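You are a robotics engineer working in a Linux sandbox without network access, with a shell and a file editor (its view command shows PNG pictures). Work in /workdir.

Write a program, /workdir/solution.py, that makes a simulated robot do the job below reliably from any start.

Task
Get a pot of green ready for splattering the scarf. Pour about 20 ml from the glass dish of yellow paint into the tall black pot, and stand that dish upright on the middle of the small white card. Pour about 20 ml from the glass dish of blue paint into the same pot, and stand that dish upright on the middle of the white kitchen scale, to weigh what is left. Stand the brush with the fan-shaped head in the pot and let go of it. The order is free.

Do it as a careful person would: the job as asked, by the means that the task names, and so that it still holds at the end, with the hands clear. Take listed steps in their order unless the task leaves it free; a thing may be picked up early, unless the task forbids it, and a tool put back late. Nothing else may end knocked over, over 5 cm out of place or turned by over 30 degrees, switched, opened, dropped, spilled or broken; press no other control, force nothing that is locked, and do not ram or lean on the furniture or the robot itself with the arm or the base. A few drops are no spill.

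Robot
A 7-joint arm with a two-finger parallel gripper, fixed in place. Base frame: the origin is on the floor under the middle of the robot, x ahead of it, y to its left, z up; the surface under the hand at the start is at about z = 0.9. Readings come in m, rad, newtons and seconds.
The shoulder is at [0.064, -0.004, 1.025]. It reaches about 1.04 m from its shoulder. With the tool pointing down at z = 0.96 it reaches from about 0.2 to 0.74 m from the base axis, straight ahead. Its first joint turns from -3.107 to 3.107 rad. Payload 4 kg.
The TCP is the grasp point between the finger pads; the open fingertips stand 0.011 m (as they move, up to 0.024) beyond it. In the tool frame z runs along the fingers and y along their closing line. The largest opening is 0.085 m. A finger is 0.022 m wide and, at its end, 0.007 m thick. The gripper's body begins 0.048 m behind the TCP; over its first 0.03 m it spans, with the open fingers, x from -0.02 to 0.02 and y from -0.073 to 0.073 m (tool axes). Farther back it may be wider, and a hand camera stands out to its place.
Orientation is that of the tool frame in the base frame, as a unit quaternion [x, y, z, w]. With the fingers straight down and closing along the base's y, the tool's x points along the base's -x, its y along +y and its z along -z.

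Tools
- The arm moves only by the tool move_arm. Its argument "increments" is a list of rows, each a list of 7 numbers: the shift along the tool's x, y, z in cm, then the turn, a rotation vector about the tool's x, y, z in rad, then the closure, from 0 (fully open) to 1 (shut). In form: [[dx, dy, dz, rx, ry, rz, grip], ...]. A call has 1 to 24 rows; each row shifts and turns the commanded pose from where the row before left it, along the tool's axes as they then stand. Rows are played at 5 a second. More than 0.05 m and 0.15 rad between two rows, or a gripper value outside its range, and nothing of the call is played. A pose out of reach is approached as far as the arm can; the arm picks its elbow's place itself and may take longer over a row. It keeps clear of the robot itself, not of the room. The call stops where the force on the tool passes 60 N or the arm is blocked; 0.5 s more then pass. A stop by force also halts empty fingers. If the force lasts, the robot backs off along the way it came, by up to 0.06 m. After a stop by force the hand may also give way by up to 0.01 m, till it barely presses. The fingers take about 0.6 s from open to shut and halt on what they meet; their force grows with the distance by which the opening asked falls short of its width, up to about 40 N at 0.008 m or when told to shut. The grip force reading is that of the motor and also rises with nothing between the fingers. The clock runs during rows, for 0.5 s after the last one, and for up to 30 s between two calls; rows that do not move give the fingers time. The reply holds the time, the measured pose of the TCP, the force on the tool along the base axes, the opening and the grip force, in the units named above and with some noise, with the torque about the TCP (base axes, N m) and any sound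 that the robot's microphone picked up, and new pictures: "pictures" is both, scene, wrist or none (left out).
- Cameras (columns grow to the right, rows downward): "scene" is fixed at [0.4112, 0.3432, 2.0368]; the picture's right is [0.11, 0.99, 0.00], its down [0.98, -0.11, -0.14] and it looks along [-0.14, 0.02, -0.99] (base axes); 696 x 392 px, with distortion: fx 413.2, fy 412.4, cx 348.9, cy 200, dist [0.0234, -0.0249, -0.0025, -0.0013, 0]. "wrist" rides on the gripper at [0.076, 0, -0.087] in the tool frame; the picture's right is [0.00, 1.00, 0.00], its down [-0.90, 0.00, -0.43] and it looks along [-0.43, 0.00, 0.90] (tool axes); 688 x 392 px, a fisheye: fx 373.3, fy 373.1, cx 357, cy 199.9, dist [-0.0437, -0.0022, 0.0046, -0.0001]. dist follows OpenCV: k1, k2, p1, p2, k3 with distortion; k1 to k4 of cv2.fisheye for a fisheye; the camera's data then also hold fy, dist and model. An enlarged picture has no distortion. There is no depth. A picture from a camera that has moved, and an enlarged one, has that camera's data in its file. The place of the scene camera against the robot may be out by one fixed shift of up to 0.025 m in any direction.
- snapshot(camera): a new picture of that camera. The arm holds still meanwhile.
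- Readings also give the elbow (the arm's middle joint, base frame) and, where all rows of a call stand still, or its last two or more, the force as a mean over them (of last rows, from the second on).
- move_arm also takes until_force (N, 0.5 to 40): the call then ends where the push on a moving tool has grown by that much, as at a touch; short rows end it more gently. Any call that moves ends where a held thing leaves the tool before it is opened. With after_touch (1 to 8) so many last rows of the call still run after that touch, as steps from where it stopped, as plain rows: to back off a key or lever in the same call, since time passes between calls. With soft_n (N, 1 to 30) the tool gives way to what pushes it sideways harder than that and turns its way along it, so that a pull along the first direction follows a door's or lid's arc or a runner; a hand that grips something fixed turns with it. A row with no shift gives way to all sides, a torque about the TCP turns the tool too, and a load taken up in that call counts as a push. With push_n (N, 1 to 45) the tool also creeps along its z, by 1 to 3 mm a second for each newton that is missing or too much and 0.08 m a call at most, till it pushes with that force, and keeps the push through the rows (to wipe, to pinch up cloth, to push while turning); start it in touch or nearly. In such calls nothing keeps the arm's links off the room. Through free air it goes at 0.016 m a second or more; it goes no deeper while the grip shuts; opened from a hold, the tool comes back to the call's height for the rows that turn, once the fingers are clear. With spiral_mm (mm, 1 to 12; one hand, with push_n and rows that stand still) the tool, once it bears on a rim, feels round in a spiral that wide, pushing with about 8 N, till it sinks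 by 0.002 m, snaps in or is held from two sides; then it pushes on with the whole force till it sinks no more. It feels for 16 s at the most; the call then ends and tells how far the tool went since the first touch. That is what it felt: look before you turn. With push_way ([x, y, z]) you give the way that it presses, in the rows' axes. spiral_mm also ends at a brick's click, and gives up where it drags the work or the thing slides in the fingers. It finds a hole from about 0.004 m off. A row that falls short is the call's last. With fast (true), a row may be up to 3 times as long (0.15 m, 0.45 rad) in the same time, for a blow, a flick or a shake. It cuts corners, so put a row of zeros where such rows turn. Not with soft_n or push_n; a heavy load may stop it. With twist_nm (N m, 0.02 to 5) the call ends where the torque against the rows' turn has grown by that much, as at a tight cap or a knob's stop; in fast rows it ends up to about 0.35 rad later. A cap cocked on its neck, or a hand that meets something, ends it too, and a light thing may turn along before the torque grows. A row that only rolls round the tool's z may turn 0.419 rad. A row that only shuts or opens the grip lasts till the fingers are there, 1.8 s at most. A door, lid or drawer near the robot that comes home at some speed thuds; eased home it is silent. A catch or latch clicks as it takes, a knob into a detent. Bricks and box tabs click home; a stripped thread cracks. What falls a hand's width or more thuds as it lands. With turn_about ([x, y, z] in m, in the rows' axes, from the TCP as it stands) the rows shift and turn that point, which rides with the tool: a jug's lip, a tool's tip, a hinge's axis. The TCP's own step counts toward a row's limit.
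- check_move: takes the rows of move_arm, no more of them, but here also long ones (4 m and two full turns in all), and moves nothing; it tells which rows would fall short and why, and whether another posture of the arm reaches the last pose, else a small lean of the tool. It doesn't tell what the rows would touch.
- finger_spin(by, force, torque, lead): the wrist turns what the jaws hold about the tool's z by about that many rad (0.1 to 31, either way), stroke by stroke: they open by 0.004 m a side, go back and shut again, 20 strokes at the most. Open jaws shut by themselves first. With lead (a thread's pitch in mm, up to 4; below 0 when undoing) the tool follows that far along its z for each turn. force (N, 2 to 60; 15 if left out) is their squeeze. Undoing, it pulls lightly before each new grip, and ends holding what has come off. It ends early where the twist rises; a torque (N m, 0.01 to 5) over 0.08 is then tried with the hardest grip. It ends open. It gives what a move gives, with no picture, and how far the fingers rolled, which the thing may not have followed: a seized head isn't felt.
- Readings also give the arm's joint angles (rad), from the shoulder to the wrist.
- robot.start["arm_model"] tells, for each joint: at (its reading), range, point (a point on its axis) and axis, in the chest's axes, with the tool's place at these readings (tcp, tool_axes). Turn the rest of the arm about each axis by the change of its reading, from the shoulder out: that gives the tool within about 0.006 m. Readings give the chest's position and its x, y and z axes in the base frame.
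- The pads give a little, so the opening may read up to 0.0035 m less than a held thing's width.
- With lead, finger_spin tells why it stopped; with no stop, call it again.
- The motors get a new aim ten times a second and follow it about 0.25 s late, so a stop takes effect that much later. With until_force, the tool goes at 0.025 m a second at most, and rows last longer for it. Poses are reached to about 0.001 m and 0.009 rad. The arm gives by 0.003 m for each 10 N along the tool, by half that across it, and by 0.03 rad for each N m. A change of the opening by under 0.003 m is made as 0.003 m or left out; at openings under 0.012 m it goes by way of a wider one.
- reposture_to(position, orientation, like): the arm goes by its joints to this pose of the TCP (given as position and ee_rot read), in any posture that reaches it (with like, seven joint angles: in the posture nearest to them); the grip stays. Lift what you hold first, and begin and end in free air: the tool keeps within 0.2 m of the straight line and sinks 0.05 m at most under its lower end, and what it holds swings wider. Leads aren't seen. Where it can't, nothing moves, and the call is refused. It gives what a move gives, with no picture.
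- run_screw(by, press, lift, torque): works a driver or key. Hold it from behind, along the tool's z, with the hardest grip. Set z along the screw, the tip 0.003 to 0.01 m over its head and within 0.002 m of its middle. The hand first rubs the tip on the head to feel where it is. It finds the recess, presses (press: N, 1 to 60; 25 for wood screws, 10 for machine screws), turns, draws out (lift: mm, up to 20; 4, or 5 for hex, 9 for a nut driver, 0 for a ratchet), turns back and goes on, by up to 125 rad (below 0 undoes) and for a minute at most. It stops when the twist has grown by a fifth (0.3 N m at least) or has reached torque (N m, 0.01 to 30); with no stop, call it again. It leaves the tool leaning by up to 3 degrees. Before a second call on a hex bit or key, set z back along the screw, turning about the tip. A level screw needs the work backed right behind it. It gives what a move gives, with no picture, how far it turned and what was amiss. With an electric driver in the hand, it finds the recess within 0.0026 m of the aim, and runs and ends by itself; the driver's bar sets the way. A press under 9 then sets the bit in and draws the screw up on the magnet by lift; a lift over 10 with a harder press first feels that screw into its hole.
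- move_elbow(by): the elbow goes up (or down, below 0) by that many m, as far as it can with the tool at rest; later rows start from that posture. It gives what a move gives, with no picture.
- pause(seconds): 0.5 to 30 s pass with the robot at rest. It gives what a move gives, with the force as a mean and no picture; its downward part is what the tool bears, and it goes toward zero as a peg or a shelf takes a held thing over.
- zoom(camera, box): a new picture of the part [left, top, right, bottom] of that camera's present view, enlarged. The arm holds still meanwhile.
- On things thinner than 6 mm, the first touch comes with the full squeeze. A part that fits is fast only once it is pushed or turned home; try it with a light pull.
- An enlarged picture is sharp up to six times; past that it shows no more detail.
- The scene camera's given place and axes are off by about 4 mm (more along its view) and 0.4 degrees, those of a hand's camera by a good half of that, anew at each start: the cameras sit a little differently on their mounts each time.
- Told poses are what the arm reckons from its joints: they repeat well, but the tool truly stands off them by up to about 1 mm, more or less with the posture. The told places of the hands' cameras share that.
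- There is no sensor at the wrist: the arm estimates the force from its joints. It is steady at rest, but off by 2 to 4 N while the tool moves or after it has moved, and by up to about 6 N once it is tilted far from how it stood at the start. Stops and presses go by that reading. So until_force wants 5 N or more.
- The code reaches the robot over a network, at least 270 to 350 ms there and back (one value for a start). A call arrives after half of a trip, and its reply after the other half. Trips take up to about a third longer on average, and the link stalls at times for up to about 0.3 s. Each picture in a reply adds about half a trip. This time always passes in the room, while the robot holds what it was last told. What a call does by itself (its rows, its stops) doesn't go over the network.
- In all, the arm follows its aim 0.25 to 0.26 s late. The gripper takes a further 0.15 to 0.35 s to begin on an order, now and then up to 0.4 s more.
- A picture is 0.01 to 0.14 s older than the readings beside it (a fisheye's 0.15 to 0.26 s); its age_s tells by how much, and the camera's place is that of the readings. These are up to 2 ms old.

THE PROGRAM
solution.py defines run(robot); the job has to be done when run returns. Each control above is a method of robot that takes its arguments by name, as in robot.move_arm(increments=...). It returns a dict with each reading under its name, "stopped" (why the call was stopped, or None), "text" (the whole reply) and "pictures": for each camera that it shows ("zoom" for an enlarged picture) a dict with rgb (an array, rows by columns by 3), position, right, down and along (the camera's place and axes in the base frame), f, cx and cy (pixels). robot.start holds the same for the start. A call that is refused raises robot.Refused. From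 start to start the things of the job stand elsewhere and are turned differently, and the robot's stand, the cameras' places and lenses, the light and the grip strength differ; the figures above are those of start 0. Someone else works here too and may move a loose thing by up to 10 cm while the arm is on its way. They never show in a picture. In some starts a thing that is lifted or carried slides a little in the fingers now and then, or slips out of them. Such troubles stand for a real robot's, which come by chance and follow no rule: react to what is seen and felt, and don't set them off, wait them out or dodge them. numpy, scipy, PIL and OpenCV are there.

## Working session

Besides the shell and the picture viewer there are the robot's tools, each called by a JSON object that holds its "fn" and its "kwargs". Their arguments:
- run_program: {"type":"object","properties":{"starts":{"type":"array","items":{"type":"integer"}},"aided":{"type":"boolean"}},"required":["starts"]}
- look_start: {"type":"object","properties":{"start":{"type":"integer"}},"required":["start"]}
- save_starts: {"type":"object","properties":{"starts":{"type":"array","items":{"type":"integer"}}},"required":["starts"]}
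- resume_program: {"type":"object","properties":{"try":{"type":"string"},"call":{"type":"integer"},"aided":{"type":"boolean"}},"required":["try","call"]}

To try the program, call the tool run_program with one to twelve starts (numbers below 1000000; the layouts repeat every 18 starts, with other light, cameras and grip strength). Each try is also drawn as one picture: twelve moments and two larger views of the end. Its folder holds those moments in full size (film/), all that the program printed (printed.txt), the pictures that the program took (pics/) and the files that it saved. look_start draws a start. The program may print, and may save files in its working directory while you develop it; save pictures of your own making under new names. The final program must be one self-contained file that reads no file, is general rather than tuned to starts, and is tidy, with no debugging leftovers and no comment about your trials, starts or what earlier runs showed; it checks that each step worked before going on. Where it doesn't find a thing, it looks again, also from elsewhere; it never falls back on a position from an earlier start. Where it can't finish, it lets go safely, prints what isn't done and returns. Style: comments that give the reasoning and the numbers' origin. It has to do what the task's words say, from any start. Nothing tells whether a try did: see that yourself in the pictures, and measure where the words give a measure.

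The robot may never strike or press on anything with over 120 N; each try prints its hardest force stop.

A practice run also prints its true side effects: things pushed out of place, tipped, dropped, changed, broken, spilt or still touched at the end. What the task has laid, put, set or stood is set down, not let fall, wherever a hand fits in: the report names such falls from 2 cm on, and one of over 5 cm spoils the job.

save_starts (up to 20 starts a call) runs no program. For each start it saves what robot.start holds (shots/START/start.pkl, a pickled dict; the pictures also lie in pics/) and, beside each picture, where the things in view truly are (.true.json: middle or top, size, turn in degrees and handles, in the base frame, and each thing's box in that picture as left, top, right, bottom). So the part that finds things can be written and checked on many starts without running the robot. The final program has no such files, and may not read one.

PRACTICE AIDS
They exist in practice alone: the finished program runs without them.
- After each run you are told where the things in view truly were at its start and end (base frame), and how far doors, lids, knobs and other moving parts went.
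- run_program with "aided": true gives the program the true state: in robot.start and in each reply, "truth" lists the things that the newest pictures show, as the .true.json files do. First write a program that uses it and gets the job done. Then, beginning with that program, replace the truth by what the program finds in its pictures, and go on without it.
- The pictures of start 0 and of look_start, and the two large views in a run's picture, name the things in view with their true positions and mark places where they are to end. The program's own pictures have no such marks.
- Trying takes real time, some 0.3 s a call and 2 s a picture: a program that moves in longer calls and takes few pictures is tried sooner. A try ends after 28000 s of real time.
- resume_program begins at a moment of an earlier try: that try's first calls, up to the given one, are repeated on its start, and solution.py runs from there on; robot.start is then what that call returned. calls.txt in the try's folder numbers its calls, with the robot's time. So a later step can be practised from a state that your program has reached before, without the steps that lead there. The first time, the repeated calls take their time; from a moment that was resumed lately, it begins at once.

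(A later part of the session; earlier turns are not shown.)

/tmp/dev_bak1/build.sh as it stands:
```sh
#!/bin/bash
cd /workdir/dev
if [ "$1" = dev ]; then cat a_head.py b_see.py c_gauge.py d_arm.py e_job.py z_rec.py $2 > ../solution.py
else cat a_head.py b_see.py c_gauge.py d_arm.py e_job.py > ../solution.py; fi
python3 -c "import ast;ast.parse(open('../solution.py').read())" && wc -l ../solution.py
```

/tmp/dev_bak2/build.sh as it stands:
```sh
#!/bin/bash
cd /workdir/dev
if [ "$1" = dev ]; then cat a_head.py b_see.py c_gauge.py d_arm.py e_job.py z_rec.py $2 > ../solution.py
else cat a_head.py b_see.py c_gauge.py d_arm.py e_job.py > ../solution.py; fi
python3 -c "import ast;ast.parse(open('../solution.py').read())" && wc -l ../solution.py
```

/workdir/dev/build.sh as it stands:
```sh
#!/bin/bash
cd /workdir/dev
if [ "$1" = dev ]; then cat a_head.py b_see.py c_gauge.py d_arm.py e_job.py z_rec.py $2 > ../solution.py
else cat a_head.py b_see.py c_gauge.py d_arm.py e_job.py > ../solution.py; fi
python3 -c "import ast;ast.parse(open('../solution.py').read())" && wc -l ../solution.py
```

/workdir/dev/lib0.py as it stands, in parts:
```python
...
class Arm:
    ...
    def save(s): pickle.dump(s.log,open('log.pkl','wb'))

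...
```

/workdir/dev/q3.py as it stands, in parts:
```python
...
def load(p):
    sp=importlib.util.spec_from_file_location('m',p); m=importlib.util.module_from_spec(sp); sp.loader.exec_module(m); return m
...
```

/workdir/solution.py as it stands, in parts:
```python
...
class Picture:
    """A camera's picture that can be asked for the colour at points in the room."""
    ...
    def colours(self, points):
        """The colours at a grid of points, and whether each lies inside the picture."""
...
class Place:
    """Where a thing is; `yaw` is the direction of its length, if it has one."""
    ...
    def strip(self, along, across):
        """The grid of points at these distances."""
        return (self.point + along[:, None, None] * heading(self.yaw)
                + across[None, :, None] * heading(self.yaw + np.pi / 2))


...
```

{"fn": "run_program", "kwargs": {"starts": [429,350,389,322,333,385,438,398,395,369,375,404]}}

```text
start 429: the program ran to its end; ended at 262 s after 120 calls; force stops 0; side effects: none; picture: runs/033_start429/film.png
truly, at the start (base frame, m): yellow paint dish middle [0.559, 0.228, 0.918], turned -56.0 degrees; brush pot middle [0.484, 0.343, 0.962], turned -67.0 degrees; blank gift card middle [0.656, 0.143, 0.9], turned -61.0 degrees; blue paint dish middle [0.307, 0.473, 0.918], turned -173.0 degrees; kitchen scale pan top [0.196, 0.578, 0.918], turned -45.0 degrees; fan brush middle [0.379, 0.267, 0.904], turned -21.0 degrees
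truly, at the end (base frame, m): yellow paint dish middle [0.656, 0.146, 0.919], turned -88.0 degrees; brush pot middle [0.484, 0.343, 0.962], turned -67.0 degrees; blank gift card middle [0.656, 0.143, 0.9], turned -61.0 degrees; blue paint dish middle [0.196, 0.579, 0.936], turned 161.0 degrees; kitchen scale pan top [0.196, 0.578, 0.918], turned -45.0 degrees; fan brush middle [0.48, 0.36, 0.994], turned -80.0 degrees; kitchen scale tare button middle [0.162, 0.466, 0.919], slid to -0.0 (shut 0.0, open 0.002); kitchen scale middle [0.184, 0.566, 0.909], turned -45.0 degrees
truly, parts that move: kitchen scale tare button slides from 0 (shut) to 2 (open) mm: -0 at the start, -0 to -0 on the way, -0 at the end
By its level, about 20 ml of the yellow is poured; the dish stands 3 mm from the middle of the card.
By its level, about 20 ml of the blue is poured; the dish stands 2 mm from the middle of the scale.
The brush stands in the pot.

start 350: the program ran to its end; ended at 277 s after 121 calls; force stops 0; side effects: none; picture: runs/033_start350/film.png
truly, at the start (base frame, m): yellow paint dish middle [0.489, 0.338, 0.918], turned 137.0 degrees; brush pot middle [0.339, 0.432, 0.962], turned 122.0 degrees; blank gift card middle [0.645, -0.04, 0.9], turned -95.0 degrees; blue paint dish middle [0.25, 0.488, 0.918], turned -132.0 degrees; kitchen scale pan top [0.126, 0.578, 0.918], turned -45.0 degrees; fan brush middle [0.443, 0.158, 0.904], turned 118.0 degrees; kitchen scale tare button middle [0.091, 0.466, 0.919], slid to -0.0 (shut 0.0, open 0.002); kitchen scale middle [0.113, 0.566, 0.909], turned -45.0 degrees
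truly, at the end (base frame, m): yellow paint dish middle [0.646, -0.038, 0.919], turned 96.0 degrees; brush pot middle [0.339, 0.432, 0.962], turned 122.0 degrees; blank gift card middle [0.645, -0.04, 0.9], turned -95.0 degrees; blue paint dish middle [0.125, 0.578, 0.936], turned -57.0 degrees; kitchen scale pan top [0.126, 0.578, 0.918], turned -45.0 degrees; fan brush middle [0.329, 0.448, 0.995], turned -62.0 degrees; kitchen scale tare button middle [0.091, 0.466, 0.919], slid to -0.0 (shut 0.0, open 0.002); kitchen scale middle [0.113, 0.566, 0.909], turned -45.0 degrees
truly, parts that move: kitchen scale tare button slides from 0 (shut) to 2 (open) mm: -0 at the start, -0 to -0 on the way, -0 at the end
By its level, about 20 ml of the yellow is poured; the dish stands 1 mm from the middle of the card.
By its level, about 18 ml of the blue is poured; the dish stands 1 mm from the middle of the scale.
The brush stands in the pot.

start 389: the program ran to its end; ended at 268 s after 120 calls; force stops 0; side effects: none; picture: runs/033_start389/film.png
truly, at the start (base frame, m): yellow paint dish middle [0.532, 0.251, 0.918], turned 141.0 degrees; brush pot middle [0.418, 0.381, 0.962], turned 172.0 degrees; blank gift card middle [0.568, 0.012, 0.9], turned -14.0 degrees; blue paint dish middle [0.276, 0.448, 0.918], turned -66.0 degrees; kitchen scale pan top [0.126, 0.578, 0.918], turned -45.0 degrees; fan brush middle [0.329, 0.22, 0.904], turned 128.0 degrees; kitchen scale tare button middle [0.091, 0.466, 0.919], slid to -0.0 (shut 0.0, open 0.002)
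truly, at the end (base frame, m): yellow paint dish middle [0.569, 0.013, 0.919], turned 114.0 degrees; brush pot middle [0.418, 0.381, 0.962], turned 172.0 degrees; blank gift card middle [0.568, 0.012, 0.9], turned -14.0 degrees; blue paint dish middle [0.125, 0.577, 0.936], turned -48.0 degrees; kitchen scale pan top [0.126, 0.578, 0.918], turned -45.0 degrees; fan brush middle [0.414, 0.397, 0.994], turned -73.0 degrees; kitchen scale tare button middle [0.091, 0.466, 0.919], slid to -0.0 (shut 0.0, open 0.002); kitchen scale middle [0.113, 0.566, 0.909], turned -45.0 degrees
truly, parts that move: kitchen scale tare button slides from 0 (shut) to 2 (open) mm: -0 at the start, -0 to -0 on the way, -0 at the end
By its level, about 19 ml of the yellow is poured; the dish stands 1 mm from the middle of the card.
By its level, about 21 ml of the blue is poured; the dish stands 1 mm from the middle of the scale.
The brush stands in the pot.

start 322: the program ran to its end; ended at 307 s after 139 calls; force stops 0; side effects: none; picture: runs/033_start322/film.png
truly, at the start (base frame, m): yellow paint dish middle [0.543, 0.309, 0.918], turned 15.0 degrees; brush pot middle [0.421, 0.445, 0.962], turned -53.0 degrees; blank gift card middle [0.586, 0.09, 0.9], turned -2.0 degrees; blue paint dish middle [0.346, 0.54, 0.918], turned 148.0 degrees; kitchen scale pan top [0.161, 0.614, 0.918], turned -45.0 degrees; fan brush middle [0.294, 0.369, 0.904], turned -61.0 degrees
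truly, at the end (base frame, m): yellow paint dish middle [0.588, 0.089, 0.919], turned -5.0 degrees; brush pot middle [0.421, 0.445, 0.962], turned -53.0 degrees; blank gift card middle [0.586, 0.09, 0.9], turned -2.0 degrees; blue paint dish middle [0.163, 0.613, 0.936], turned -144.0 degrees; kitchen scale pan top [0.161, 0.614, 0.918], turned -45.0 degrees; fan brush middle [0.411, 0.465, 0.998], turned -68.0 degrees; kitchen scale tare button middle [0.126, 0.501, 0.919], slid to -0.0 (shut 0.0, open 0.002); kitchen scale middle [0.148, 0.601, 0.909], turned -45.0 degrees
truly, parts that move: kitchen scale tare button slides from 0 (shut) to 2 (open) mm: -0 at the start, -0 to -0 on the way, -0 at the end
By its level, about 20 ml of the yellow is poured; the dish stands 1 mm from the middle of the card.
By its level, about 15 ml of the blue is poured; the dish stands 2 mm from the middle of the scale.
Trouble: the brush has slipped out of the fingers.
The brush stands in the pot.

start 333: the program ran to its end; ended at 272 s after 122 calls; force stops 0; side effects: none; picture: runs/033_start333/film.png
truly, at the start (base frame, m): yellow paint dish middle [0.546, 0.292, 0.918], turned 36.0 degrees; brush pot middle [0.435, 0.398, 0.962], turned 130.0 degrees; blank gift card middle [0.655, 0.106, 0.9], turned 63.0 degrees; blue paint dish middle [0.29, 0.467, 0.918], turned -129.0 degrees; kitchen scale pan top [0.161, 0.543, 0.918], turned -45.0 degrees; fan brush middle [0.282, 0.253, 0.904], turned 131.0 degrees
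truly, at the end (base frame, m): yellow paint dish middle [0.657, 0.107, 0.919], turned 19.0 degrees; brush pot middle [0.435, 0.398, 0.962], turned 130.0 degrees; blank gift card middle [0.655, 0.106, 0.9], turned 63.0 degrees; blue paint dish middle [0.161, 0.543, 0.936], turned -171.0 degrees; kitchen scale pan top [0.161, 0.543, 0.918], turned -45.0 degrees; fan brush middle [0.43, 0.416, 0.995], turned -70.0 degrees; kitchen scale tare button middle [0.126, 0.431, 0.919], slid to -0.0 (shut 0.0, open 0.002); kitchen scale middle [0.148, 0.53, 0.909], turned -45.0 degrees
truly, parts that move: kitchen scale tare button slides from 0 (shut) to 2 (open) mm: -0 at the start, -0 to -0 on the way, -0 at the end
By its level, about 20 ml of the yellow is poured; the dish stands 3 mm from the middle of the card.
By its level, about 18 ml of the blue is poured; the dish stands 1 mm from the middle of the scale.
The brush stands in the pot.

start 385: the program ran to its end; ended at 271 s after 121 calls; force stops 0; side effects: none; picture: runs/033_start385/film.png
truly, at the start (base frame, m): yellow paint dish middle [0.536, 0.249, 0.918], turned 124.0 degrees; brush pot middle [0.375, 0.34, 0.962], turned -165.0 degrees; blank gift card middle [0.635, -0.062, 0.9], turned 68.0 degrees; blue paint dish middle [0.302, 0.452, 0.918], turned -123.0 degrees; kitchen scale pan top [0.161, 0.543, 0.918], turned -45.0 degrees; fan brush middle [0.277, 0.254, 0.904], turned -38.0 degrees
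truly, at the end (base frame, m): yellow paint dish middle [0.637, -0.06, 0.919], turned 90.0 degrees; brush pot middle [0.375, 0.34, 0.962], turned -165.0 degrees; blank gift card middle [0.635, -0.062, 0.9], turned 68.0 degrees; blue paint dish middle [0.162, 0.543, 0.936], turned -66.0 degrees; kitchen scale pan top [0.161, 0.543, 0.918], turned -45.0 degrees; fan brush middle [0.371, 0.356, 0.994], turned -73.0 degrees; kitchen scale tare button middle [0.126, 0.431, 0.919], slid to -0.0 (shut 0.0, open 0.002); kitchen scale middle [0.148, 0.53, 0.909], turned -45.0 degrees
truly, parts that move: kitchen scale tare button slides from 0 (shut) to 2 (open) mm: -0 at the start, -0 to -0 on the way, -0 at the end
By its level, about 20 ml of the yellow is poured; the dish stands 2 mm from the middle of the card.
By its level, about 18 ml of the blue is poured; the dish stands 1 mm from the middle of the scale.
The brush stands in the pot.

start 438: the program ran to its end; ended at 315 s after 140 calls; force stops 0; side effects: none; picture: runs/033_start438/film.png
truly, at the start (base frame, m): yellow paint dish middle [0.451, -0.135, 0.918], turned -173.0 degrees; brush pot middle [0.449, 0.061, 0.962], turned 100.0 degrees; blank gift card middle [0.483, -0.428, 0.9], turned 72.0 degrees; blue paint dish middle [0.485, 0.212, 0.918], turned -44.0 degrees; kitchen scale pan top [0.448, 0.37, 0.918], turned -90.0 degrees; fan brush middle [0.336, -0.076, 0.904], turned 94.0 degrees
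truly, at the end (base frame, m): yellow paint dish middle [0.485, -0.428, 0.919], turned 158.0 degrees; brush pot middle [0.449, 0.061, 0.962], turned 100.0 degrees; blank gift card middle [0.483, -0.428, 0.9], turned 72.0 degrees; blue paint dish middle [0.451, 0.37, 0.936], turned -51.0 degrees; kitchen scale pan top [0.448, 0.37, 0.918], turned -90.0 degrees; fan brush middle [0.455, 0.08, 0.996], turned -106.0 degrees; kitchen scale tare button middle [0.344, 0.315, 0.919], slid to -0.0 (shut 0.0, open 0.002); kitchen scale middle [0.43, 0.37, 0.909], turned -90.0 degrees
truly, parts that move: kitchen scale tare button slides from 0 (shut) to 2 (open) mm: -0 at the start, -0 to -0 on the way, -0 at the end
By its level, about 28 ml of the yellow is poured; the dish stands 1 mm from the middle of the card.
By its level, about 20 ml of the blue is poured; the dish stands 4 mm from the middle of the scale.
Trouble: the brush has slipped out of the fingers.
The brush stands in the pot.

start 398: the program ran to its end; ended at 268 s after 123 calls; force stops 0; side effects: none; picture: runs/033_start398/film.png
truly, at the start (base frame, m): yellow paint dish middle [0.472, 0.321, 0.918], turned -87.0 degrees; brush pot middle [0.365, 0.386, 0.962], turned 132.0 degrees; blank gift card middle [0.487, 0.067, 0.9], turned -63.0 degrees; blue paint dish middle [0.3, 0.503, 0.918], turned 158.0 degrees; kitchen scale pan top [0.126, 0.578, 0.918], turned -45.0 degrees; fan brush middle [0.299, 0.274, 0.904], turned -65.0 degrees
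truly, at the end (base frame, m): yellow paint dish middle [0.488, 0.07, 0.919], turned -156.0 degrees; brush pot middle [0.365, 0.386, 0.962], turned 132.0 degrees; blank gift card middle [0.487, 0.067, 0.9], turned -63.0 degrees; blue paint dish middle [0.124, 0.579, 0.936], turned -141.0 degrees; kitchen scale pan top [0.126, 0.578, 0.918], turned -45.0 degrees; fan brush middle [0.359, 0.405, 0.995], turned -72.0 degrees; kitchen scale tare button middle [0.091, 0.466, 0.919], slid to -0.0 (shut 0.0, open 0.002); kitchen scale middle [0.113, 0.566, 0.909], turned -45.0 degrees
truly, parts that move: kitchen scale tare button slides from 0 (shut) to 2 (open) mm: -0 at the start, -0 to -0 on the way, -0 at the end
By its level, about 17 ml of the yellow is poured; the dish stands 2 mm from the middle of the card.
By its level, about 24 ml of the blue is poured; the dish stands 2 mm from the middle of the scale.
The brush stands in the pot.

start 395: the program ran to its end; ended at 286 s after 128 calls; force stops 0; side effects: none; picture: runs/033_start395/film.png
truly, at the start (base frame, m): yellow paint dish middle [0.511, 0.288, 0.918], turned 52.0 degrees; brush pot middle [0.4, 0.413, 0.962], turned -61.0 degrees; blank gift card middle [0.597, 0.097, 0.9], turned -126.0 degrees; blue paint dish middle [0.294, 0.535, 0.918], turned -170.0 degrees; kitchen scale pan top [0.126, 0.578, 0.918], turned -45.0 degrees; fan brush middle [0.268, 0.308, 0.904], turned -74.0 degrees
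truly, at the end (base frame, m): yellow paint dish middle [0.599, 0.094, 0.919], turned 25.0 degrees; brush pot middle [0.4, 0.413, 0.962], turned -61.0 degrees; blank gift card middle [0.597, 0.097, 0.9], turned -126.0 degrees; blue paint dish middle [0.126, 0.58, 0.936], turned 159.0 degrees; kitchen scale pan top [0.126, 0.578, 0.918], turned -45.0 degrees; fan brush middle [0.395, 0.429, 0.994], turned -69.0 degrees; kitchen scale tare button middle [0.091, 0.466, 0.919], slid to -0.0 (shut 0.0, open 0.002); kitchen scale middle [0.113, 0.566, 0.909], turned -45.0 degrees
truly, parts that move: kitchen scale tare button slides from 0 (shut) to 2 (open) mm: -0 at the start, -0 to -0 on the way, -0 at the end
By its level, about 19 ml of the yellow is poured; the dish stands 2 mm from the middle of the card.
By its level, about 17 ml of the blue is poured; the dish stands 2 mm from the middle of the scale.
The brush stands in the pot.

start 369: the program ran to its end; ended at 325 s after 150 calls; force stops 0; side effects: none; picture: runs/033_start369/film.png
truly, at the start (base frame, m): yellow paint dish middle [0.546, 0.292, 0.918], turned 36.0 degrees; brush pot middle [0.435, 0.398, 0.962], turned 130.0 degrees; blank gift card middle [0.655, 0.106, 0.9], turned 63.0 degrees; blue paint dish middle [0.29, 0.467, 0.918], turned -129.0 degrees; kitchen scale pan top [0.161, 0.543, 0.918], turned -45.0 degrees; fan brush middle [0.282, 0.253, 0.904], turned 131.0 degrees; kitchen scale tare button middle [0.126, 0.431, 0.919], slid to -0.0 (shut 0.0, open 0.002); kitchen scale middle [0.148, 0.53, 0.909], turned -45.0 degrees
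truly, at the end (base frame, m): yellow paint dish middle [0.656, 0.107, 0.919], turned 15.0 degrees; brush pot middle [0.435, 0.398, 0.962], turned 130.0 degrees; blank gift card middle [0.655, 0.106, 0.9], turned 63.0 degrees; blue paint dish middle [0.161, 0.544, 0.936], turned -165.0 degrees; kitchen scale pan top [0.161, 0.543, 0.918], turned -45.0 degrees; fan brush middle [0.431, 0.417, 0.995], turned -70.0 degrees; kitchen scale tare button middle [0.126, 0.431, 0.919], slid to -0.0 (shut 0.0, open 0.002); kitchen scale middle [0.148, 0.53, 0.909], turned -45.0 degrees
truly, parts that move: kitchen scale tare button slides from 0 (shut) to 2 (open) mm: -0 at the start, -0 to -0 on the way, -0 at the end
By its level, about 19 ml of the yellow is poured; the dish stands 2 mm from the middle of the card.
Trouble: the dish has slipped out of the fingers.
By its level, about 20 ml of the blue is poured; the dish stands 3 mm from the middle of the scale.
Trouble: brush seems to have been moved.
The brush stands in the pot.

start 375: the program ran to its end; ended at 263 s after 123 calls; force stops 0; side effects: none; picture: runs/033_start375/film.png
truly, at the start (base frame, m): yellow paint dish middle [0.559, 0.228, 0.918], turned -56.0 degrees; brush pot middle [0.484, 0.343, 0.962], turned -67.0 degrees; blank gift card middle [0.656, 0.143, 0.9], turned -61.0 degrees; blue paint dish middle [0.307, 0.473, 0.918], turned -173.0 degrees; kitchen scale pan top [0.196, 0.578, 0.918], turned -45.0 degrees; fan brush middle [0.379, 0.267, 0.904], turned -21.0 degrees; kitchen scale tare button middle [0.162, 0.466, 0.919], slid to -0.0 (shut 0.0, open 0.002); kitchen scale middle [0.184, 0.566, 0.909], turned -45.0 degrees
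truly, at the end (base frame, m): yellow paint dish middle [0.657, 0.142, 0.919], turned -88.0 degrees; brush pot middle [0.484, 0.343, 0.962], turned -67.0 degrees; blank gift card middle [0.656, 0.143, 0.9], turned -61.0 degrees; blue paint dish middle [0.197, 0.577, 0.936], turned 160.0 degrees; kitchen scale pan top [0.196, 0.578, 0.918], turned -45.0 degrees; fan brush middle [0.484, 0.361, 0.994], turned -81.0 degrees; kitchen scale tare button middle [0.162, 0.466, 0.919], slid to -0.0 (shut 0.0, open 0.002); kitchen scale middle [0.184, 0.566, 0.909], turned -45.0 degrees
truly, parts that move: kitchen scale tare button slides from 0 (shut) to 2 (open) mm: -0 at the start, -0 to -0 on the way, -0 at the end
By its level, about 21 ml of the yellow is poured; the dish stands 1 mm from the middle of the card.
By its level, about 20 ml of the blue is poured; the dish stands 1 mm from the middle of the scale.
The brush stands in the pot.

start 404: the program ran to its end; ended at 269 s after 123 calls; force stops 0; side effects: none; picture: runs/033_start404/film.png
truly, at the start (base frame, m): yellow paint dish middle [0.489, 0.338, 0.918], turned 137.0 degrees; brush pot middle [0.339, 0.432, 0.962], turned 122.0 degrees; blank gift card middle [0.645, -0.039, 0.9], turned -95.0 degrees; blue paint dish middle [0.25, 0.488, 0.918], turned -132.0 degrees; kitchen scale pan top [0.126, 0.578, 0.918], turned -45.0 degrees; fan brush middle [0.443, 0.158, 0.904], turned 118.0 degrees; kitchen scale tare button middle [0.091, 0.466, 0.919], slid to -0.0 (shut 0.0, open 0.002)
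truly, at the end (base frame, m): yellow paint dish middle [0.647, -0.038, 0.919], turned 101.0 degrees; brush pot middle [0.339, 0.432, 0.962], turned 122.0 degrees; blank gift card middle [0.645, -0.039, 0.9], turned -95.0 degrees; blue paint dish middle [0.127, 0.578, 0.936], turned -73.0 degrees; kitchen scale pan top [0.126, 0.578, 0.918], turned -45.0 degrees; fan brush middle [0.329, 0.449, 0.995], turned -57.0 degrees; kitchen scale tare button middle [0.091, 0.466, 0.919], slid to -0.0 (shut 0.0, open 0.002); kitchen scale middle [0.113, 0.566, 0.909], turned -45.0 degrees
truly, parts that move: kitchen scale tare button slides from 0 (shut) to 2 (open) mm: -0 at the start, -0 to -0 on the way, -0 at the end
By its level, about 17 ml of the yellow is poured; the dish stands 1 mm from the middle of the card.
By its level, about 14 ml of the blue is poured; the dish stands 2 mm from the middle of the scale.
The brush stands in the pot.
```

```bash
cd /workdir; cat > dev/q6.py <<'E'
import sys,glob,json
sys.dont_write_bytecode=True
import numpy as np
from PIL import Image, ImageDraw
sys.path.insert(0,'/workdir')
import solution as S
pan={200:(.126,.578,45),201:(.09,.614,45),202:(.498,.37,0),203:(.126,.508,45),204:(.448,.37,0),205:(.161,.543,45),206:(.126,.578,45),207:(.161,.543,45),208:(.09,.543,45),209:(.126,.578,45),210:(.548,.32,0),211:(.161,.614,45),212:(.161,.614,45),213:(.196,.578,45),214:(.161,.614,45),215:(.126,.578,45),216:(.09,.614,45),217:(.161,.543,45)}
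pan={k%18:v for k,v in pan.items()}
ds=sorted(sum((glob.glob('/workdir/runs/'+a+'_start*') for a in sys.argv[1:]),[]))
n=len(ds)
W=Image.new('RGB',(6*230,-(-n//6)*290)); E=Image.new('RGB',(4*400,-(-n//4)*228))
for k,d in enumerate(ds):
    s=int(d.split('start')[-1])
    fs=sorted(glob.glob(d+'/pics/*.png'))
    f=fs[max(i for i,f in enumerate(fs) if 'zoom' in f)+1]
    cam=json.load(open(f[:-4]+'.json'))
    p=S.Picture.__new__(S.Picture); p.data=cam; p.rgb=np.asarray(Image.open(f).convert('RGB'),np.float32); p.eye=np.asarray(cam['position'],float)
    x,y,a=pan[s%18]
    rgb,_=p.colours(S.Place([x,y,0.918],np.radians(a)).strip(np.linspace(0.09,-0.135,290),np.linspace(0.09,-0.09,230)))
    t=Image.fromarray(rgb.clip(0,255).astype('uint8')); ImageDraw.Draw(t).text((14,14),str(s),fill=(255,0,0))
    W.paste(t,(230*(k%6),290*(k//6)))
    im=Image.open(sorted(glob.glob(d+'/pics/*wrist.png'))[-1]).convert('RGB').resize((400,228),Image.LANCZOS)
    ImageDraw.Draw(im).text((20,4),str(s),fill=(255,0,0)); E.paste(im,(400*(k%4),228*(k//4)))
W.save('/workdir/m.png'); E.save('/workdir/m2.png')
E
python3 dev/q6.py 033; head -45 runs/033_start438/calls.txt | tr '\n' ';'; python3 - <<'E'
import glob
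from PIL import Image, ImageDraw
W=Image.new('RGB',(6*290,3*290))
for r,d in enumerate(['033_start438','021_start204','033_start398']):
    for c,f in enumerate(sorted(glob.glob('/workdir/runs/'+d+'/pics/*zoom.png'))[:6]):
        im=Image.open(f).convert('RGB').resize((290,290),Image.LANCZOS); ImageDraw.Draw(im).text((4,4),d[-3:]+' '+f[-12:],fill=(255,0,0)); W.paste(im,(290*c,290*r))
W.save('/workdir/m_scene0.png')
E
```

```text
1 12.6 s reposture_to;2 14.1 s move_arm;3 14.4 s snapshot;4 15.6 s check_move;5 17.7 s move_arm;6 20.0 s move_arm;7 20.3 s snapshot;8 22.0 s move_arm;9 25.1 s move_arm;10 25.4 s zoom;11 27.7 s move_arm;12 33.0 s move_arm;13 33.3 s zoom;14 36.2 s move_arm;15 36.6 s snapshot;16 37.7 s check_move;17 42.4 s move_arm;18 42.7 s zoom;19 43.4 s snapshot;20 45.0 s move_arm;21 48.7 s move_arm;22 52.4 s move_arm;23 58.3 s pause;24 63.8 s move_arm;25 67.6 s pause;26 68.0 s zoom;27 72.3 s move_arm;28 76.4 s move_arm;29 76.8 s snapshot;30 78.3 s zoom;31 78.9 s check_move;32 81.1 s move_arm;33 83.4 s move_arm;34 83.8 s snapshot;35 87.8 s move_arm;36 90.8 s move_arm;37 92.9 s move_arm;38 94.9 s move_arm;39 95.3 s zoom;40 97.6 s move_arm;41 99.6 s move_arm;42 102.8 s reposture_to;43 103.1 s snapshot;44 104.6 s snapshot;45 110.3 s move_arm;
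```

View /workdir/m.png

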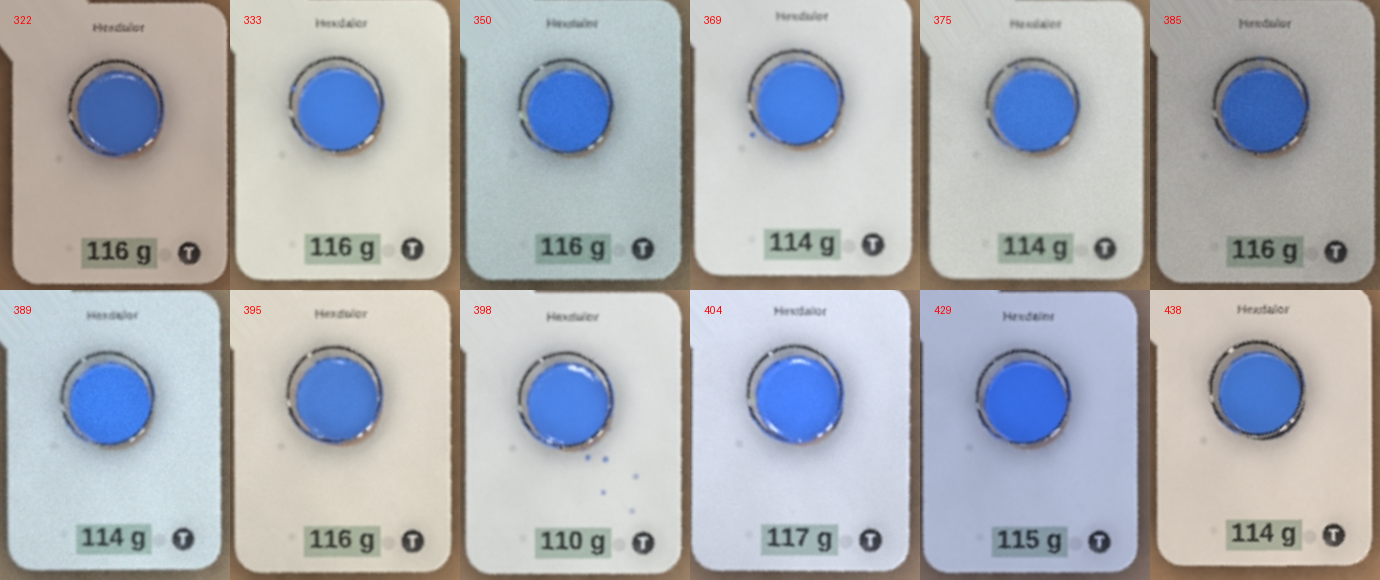

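View /workdir/m_scene0.png

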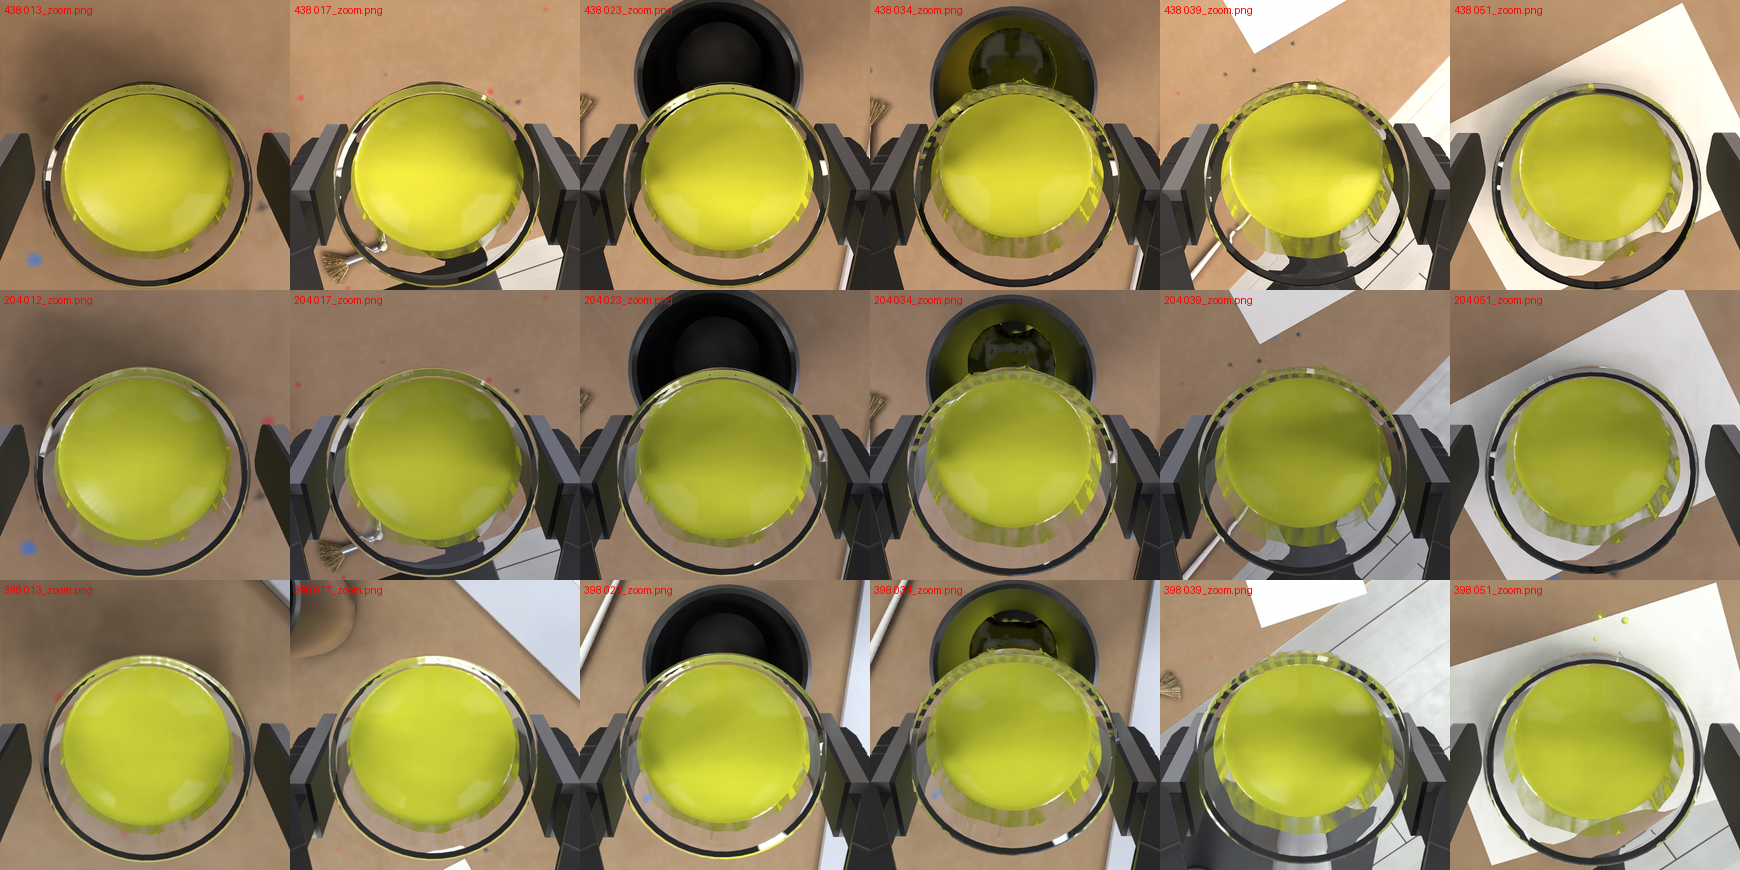

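```bash
cd /workdir; sed -n 42,84p runs/033_start398/calls.txt | tr '\n' ';'; echo; ls runs/033_start398/pics | grep zoom.png | tr '\n' ' '; cat runs/033_start398/pics/013_zoom.json; cd dev; ./build.sh dev; python3 - <<'E'
import glob
from PIL import Image, ImageDraw
W=Image.new('RGB',(6*290,3*290))
for r,d in enumerate(['033_start398','021_start200','033_start404']):
    for c,f in enumerate(sorted(glob.glob('/workdir/runs/'+d+'/pics/*zoom.png'))[6:12]):
        im=Image.open(f).convert('RGB').resize((290,290),Image.LANCZOS); ImageDraw.Draw(im).text((4,4),d[-3:]+' '+f[-12:],fill=(255,0,0)); W.paste(im,(290*c,290*r))
W.save('/workdir/m.png')
E
```

```text
42 95.7 s snapshot;43 97.1 s snapshot;44 101.5 s move_arm;45 101.8 s snapshot;46 102.9 s check_move;47 105.9 s move_arm;48 108.1 s move_arm;49 108.4 s snapshot;50 110.0 s move_arm;51 113.0 s move_arm;52 113.3 s zoom;53 115.8 s move_arm;54 120.8 s move_arm;55 121.2 s zoom;56 124.0 s move_arm;57 124.3 s snapshot;58 124.9 s check_move;59 129.7 s move_arm;60 130.0 s zoom;61 130.5 s snapshot;62 132.1 s move_arm;63 137.7 s move_arm;64 143.5 s pause;65 148.4 s move_arm;66 152.2 s pause;67 152.5 s zoom;68 156.2 s move_arm;69 156.5 s snapshot;70 157.4 s zoom;71 158.0 s check_move;72 160.0 s move_arm;73 162.2 s move_arm;74 162.5 s snapshot;75 166.5 s move_arm;76 169.9 s move_arm;77 171.9 s move_arm;78 173.7 s move_arm;79 174.1 s zoom;80 176.3 s move_arm;81 178.3 s move_arm;82 178.6 s snapshot;83 179.5 s snapshot;84 182.7 s move_arm;
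013_zoom.png 017_zoom.png 023_zoom.png 034_zoom.png 039_zoom.png 051_zoom.png 067_zoom.png 071_zoom.png 077_zoom.png 087_zoom.png 091_zoom.png 101_zoom.png {"position": [0.4703, 0.3598, 1.0372], "right": [0.9997, -0.0223, 0.0001], "down": [-0.0222, -0.9949, 0.0979], "along": [-0.0021, -0.0979, -0.9952], "f": 770.3, "cx": 335.4, "cy": 205.5, "age_s": 0.17}1205 ../solution.py
```

View /workdir/m.png

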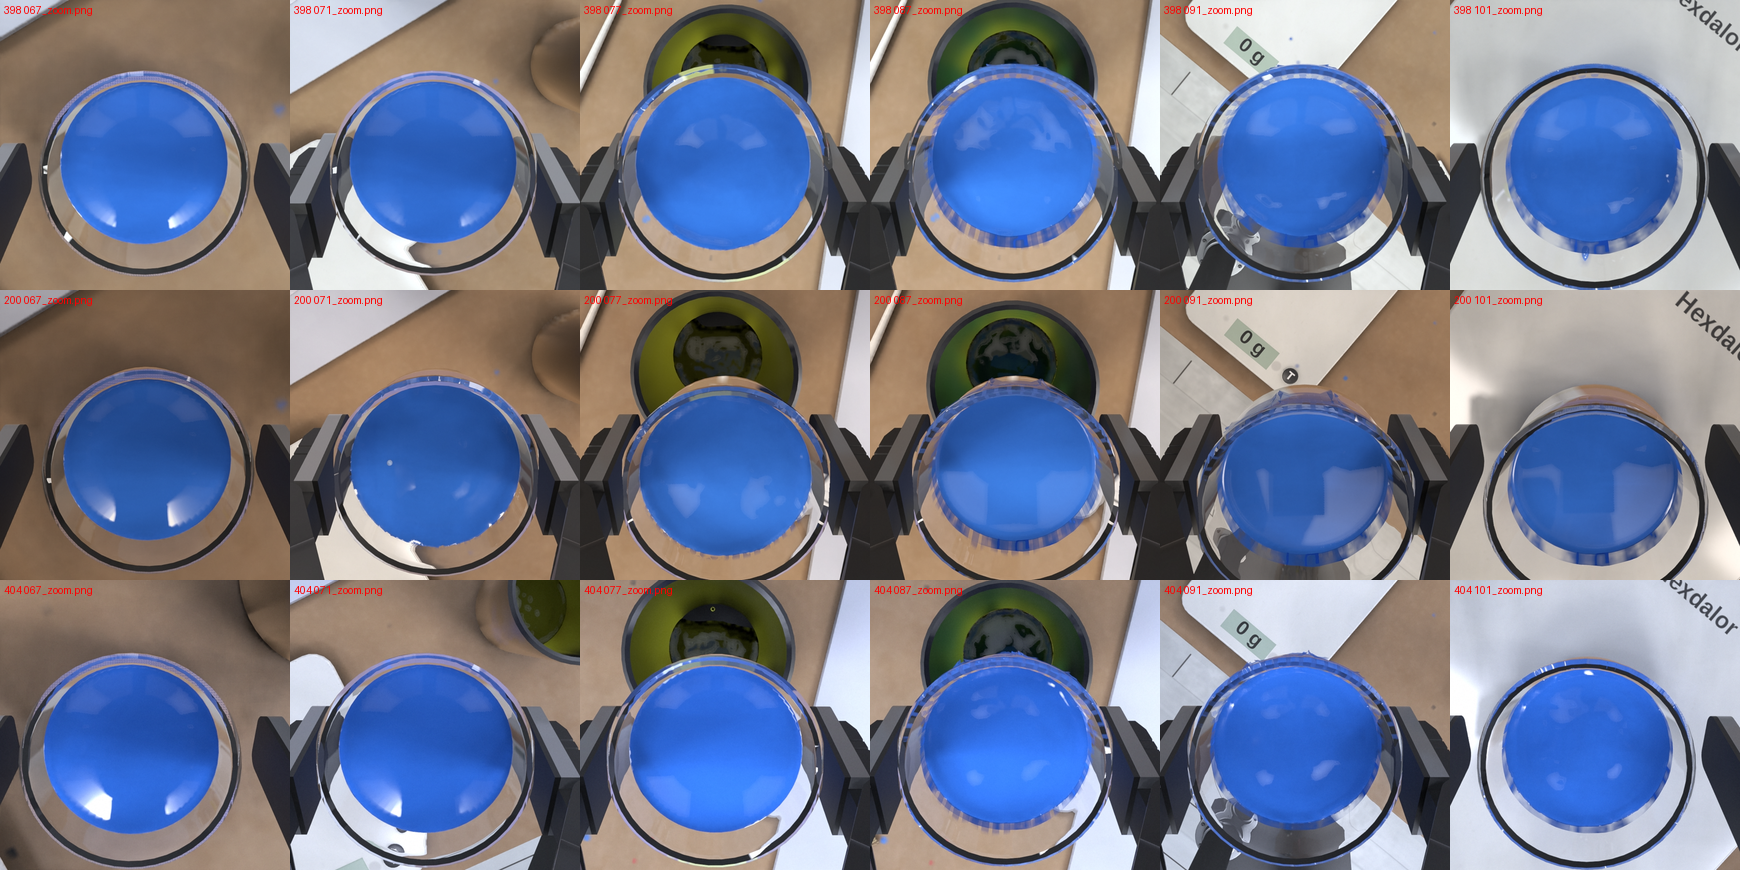

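{"fn": "run_program", "kwargs": {"starts": [398,438], "aided": true}}

```text
start 398: the program ran to its end; ended at 294 s after 139 calls; force stops 0; side effects: none; picture: runs/034_start398/film.png
truly, at the start (base frame, m): yellow paint dish middle [0.472, 0.321, 0.918], turned -87.0 degrees; brush pot middle [0.365, 0.386, 0.962], turned 132.0 degrees; blank gift card middle [0.487, 0.067, 0.9], turned -63.0 degrees; blue paint dish middle [0.3, 0.503, 0.918], turned 158.0 degrees; kitchen scale pan top [0.126, 0.578, 0.918], turned -45.0 degrees; fan brush middle [0.299, 0.274, 0.904], turned -65.0 degrees
truly, at the end (base frame, m): yellow paint dish middle [0.488, 0.069, 0.919], turned -161.0 degrees; brush pot middle [0.365, 0.386, 0.962], turned 132.0 degrees; blank gift card middle [0.487, 0.067, 0.9], turned -63.0 degrees; blue paint dish middle [0.124, 0.579, 0.936], turned -141.0 degrees; kitchen scale pan top [0.126, 0.578, 0.918], turned -45.0 degrees; fan brush middle [0.36, 0.403, 0.994], turned -71.0 degrees; kitchen scale tare button middle [0.091, 0.466, 0.919], slid to -0.0 (shut 0.0, open 0.002); kitchen scale middle [0.113, 0.566, 0.909], turned -45.0 degrees
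truly, parts that move: kitchen scale tare button slides from 0 (shut) to 2 (open) mm: -0 at the start, -0 to -0 on the way, -0 at the end
  gauge t=24 pick_dish yellow rim [ 2.3  0.  -5.3] lean 20.0 depth 14.4
Trouble: the dish has slipped out of the fingers.
  gauge t=49 pick_dish yellow rim [ 0.5  0.  -5.6] lean 20.0 depth 13.2
  gauge t=56 check_grip yellow rim [ 0.3 -0.  -4.4] lean 20.7 depth 12.8
  gauge t=65 check_grip yellow rim [ 1.1 -0.  -4.4] lean 20.9 depth 13.2
  gauge t=90 pour yellow rim [ 0.9 -0.  -4.7] lean 20.9 depth 21.8
  gauge t=98 stand_dish yellow rim [-0.5  0.  -4.4] lean 21.2 depth 21.5
  gauge t=115 stand_dish yellow rim [-0.4  0.  -5.1] lean 21.4 depth 21.8
By its level, about 21 ml of the yellow is poured; the dish stands 2 mm from the middle of the card.
  gauge t=137 pick_dish blue rim [ 1.7  0.  -5. ] lean 19.7 depth 12.1
  gauge t=145 check_grip blue rim [ 2.3  0.  -4.9] lean 20.7 depth 11.8
  gauge t=154 check_grip blue rim [ 3.  -0.  -4.5] lean 20.3 depth 12.7
  gauge t=176 pour blue rim [ 2.9 -0.  -4.6] lean 20.4 depth 19.1
  gauge t=180 stand_dish blue rim [ 3.2 -0.  -8.5] lean 20.2 depth 19.0
  gauge t=198 stand_dish blue rim [ 3.2 -0.  -8.8] lean 20.0 depth 18.9
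By its level, about 19 ml of the blue is poured; the dish stands 3 mm from the middle of the scale.
The brush stands in the pot.

start 438: the program ran to its end; ended at 285 s after 127 calls; force stops 0; side effects: none; picture: runs/034_start438/film.png
truly, at the start (base frame, m): yellow paint dish middle [0.451, -0.135, 0.918], turned -173.0 degrees; brush pot middle [0.449, 0.061, 0.962], turned 100.0 degrees; blank gift card middle [0.483, -0.428, 0.9], turned 72.0 degrees; blue paint dish middle [0.485, 0.212, 0.918], turned -44.0 degrees; kitchen scale pan top [0.448, 0.37, 0.918], turned -90.0 degrees; fan brush middle [0.336, -0.076, 0.904], turned 94.0 degrees
truly, at the end (base frame, m): yellow paint dish middle [0.485, -0.428, 0.919], turned 157.0 degrees; brush pot middle [0.449, 0.061, 0.962], turned 100.0 degrees; blank gift card middle [0.483, -0.428, 0.9], turned 72.0 degrees; blue paint dish middle [0.447, 0.37, 0.936], turned -54.0 degrees; kitchen scale pan top [0.448, 0.37, 0.918], turned -90.0 degrees; fan brush middle [0.456, 0.079, 0.996], turned -106.0 degrees; kitchen scale tare button middle [0.344, 0.315, 0.919], slid to -0.0 (shut 0.0, open 0.002); kitchen scale middle [0.43, 0.37, 0.909], turned -90.0 degrees
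truly, parts that move: kitchen scale tare button slides from 0 (shut) to 2 (open) mm: -0 at the start, -0 to -0 on the way, -0 at the end
  gauge t=25 pick_dish yellow rim [ 0.6  0.  -4. ] lean 20.2 depth 14.4
  gauge t=33 check_grip yellow rim [ 0.2  0.  -6.1] lean 18.6 depth 14.7
  gauge t=43 check_grip yellow rim [-1.3  0.  -6. ] lean 18.6 depth 14.2
  gauge t=68 pour yellow rim [-1.7  0.  -5.8] lean 19.1 depth 23.5
  gauge t=76 stand_dish yellow rim [ 0.3 -0.  -4.3] lean 23.3 depth 24.9
  gauge t=95 stand_dish yellow rim [ 1.   0.  -6.2] lean 22.9 depth 24.4
By its level, about 28 ml of the yellow is poured; the dish stands 2 mm from the middle of the card.
  gauge t=124 pick_dish blue rim [-0.4  0.  -3.8] lean 20.0 depth 12.2
  gauge t=132 check_grip blue rim [-0.6  0.  -4.9] lean 19.9 depth 12.2
  gauge t=141 check_grip blue rim [-0.9  0.  -5.8] lean 19.8 depth 12.4
  gauge t=164 pour blue rim [-1.6  0.  -5. ] lean 19.7 depth 19.5
  gauge t=169 stand_dish blue rim [-1.4  0.  -4.8] lean 19.7 depth 20.0
  gauge t=187 stand_dish blue rim [-1.9  0.  -5.9] lean 19.6 depth 19.5
By its level, about 21 ml of the blue is poured; the dish stands 1 mm from the middle of the scale.
The brush stands in the pot.
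```

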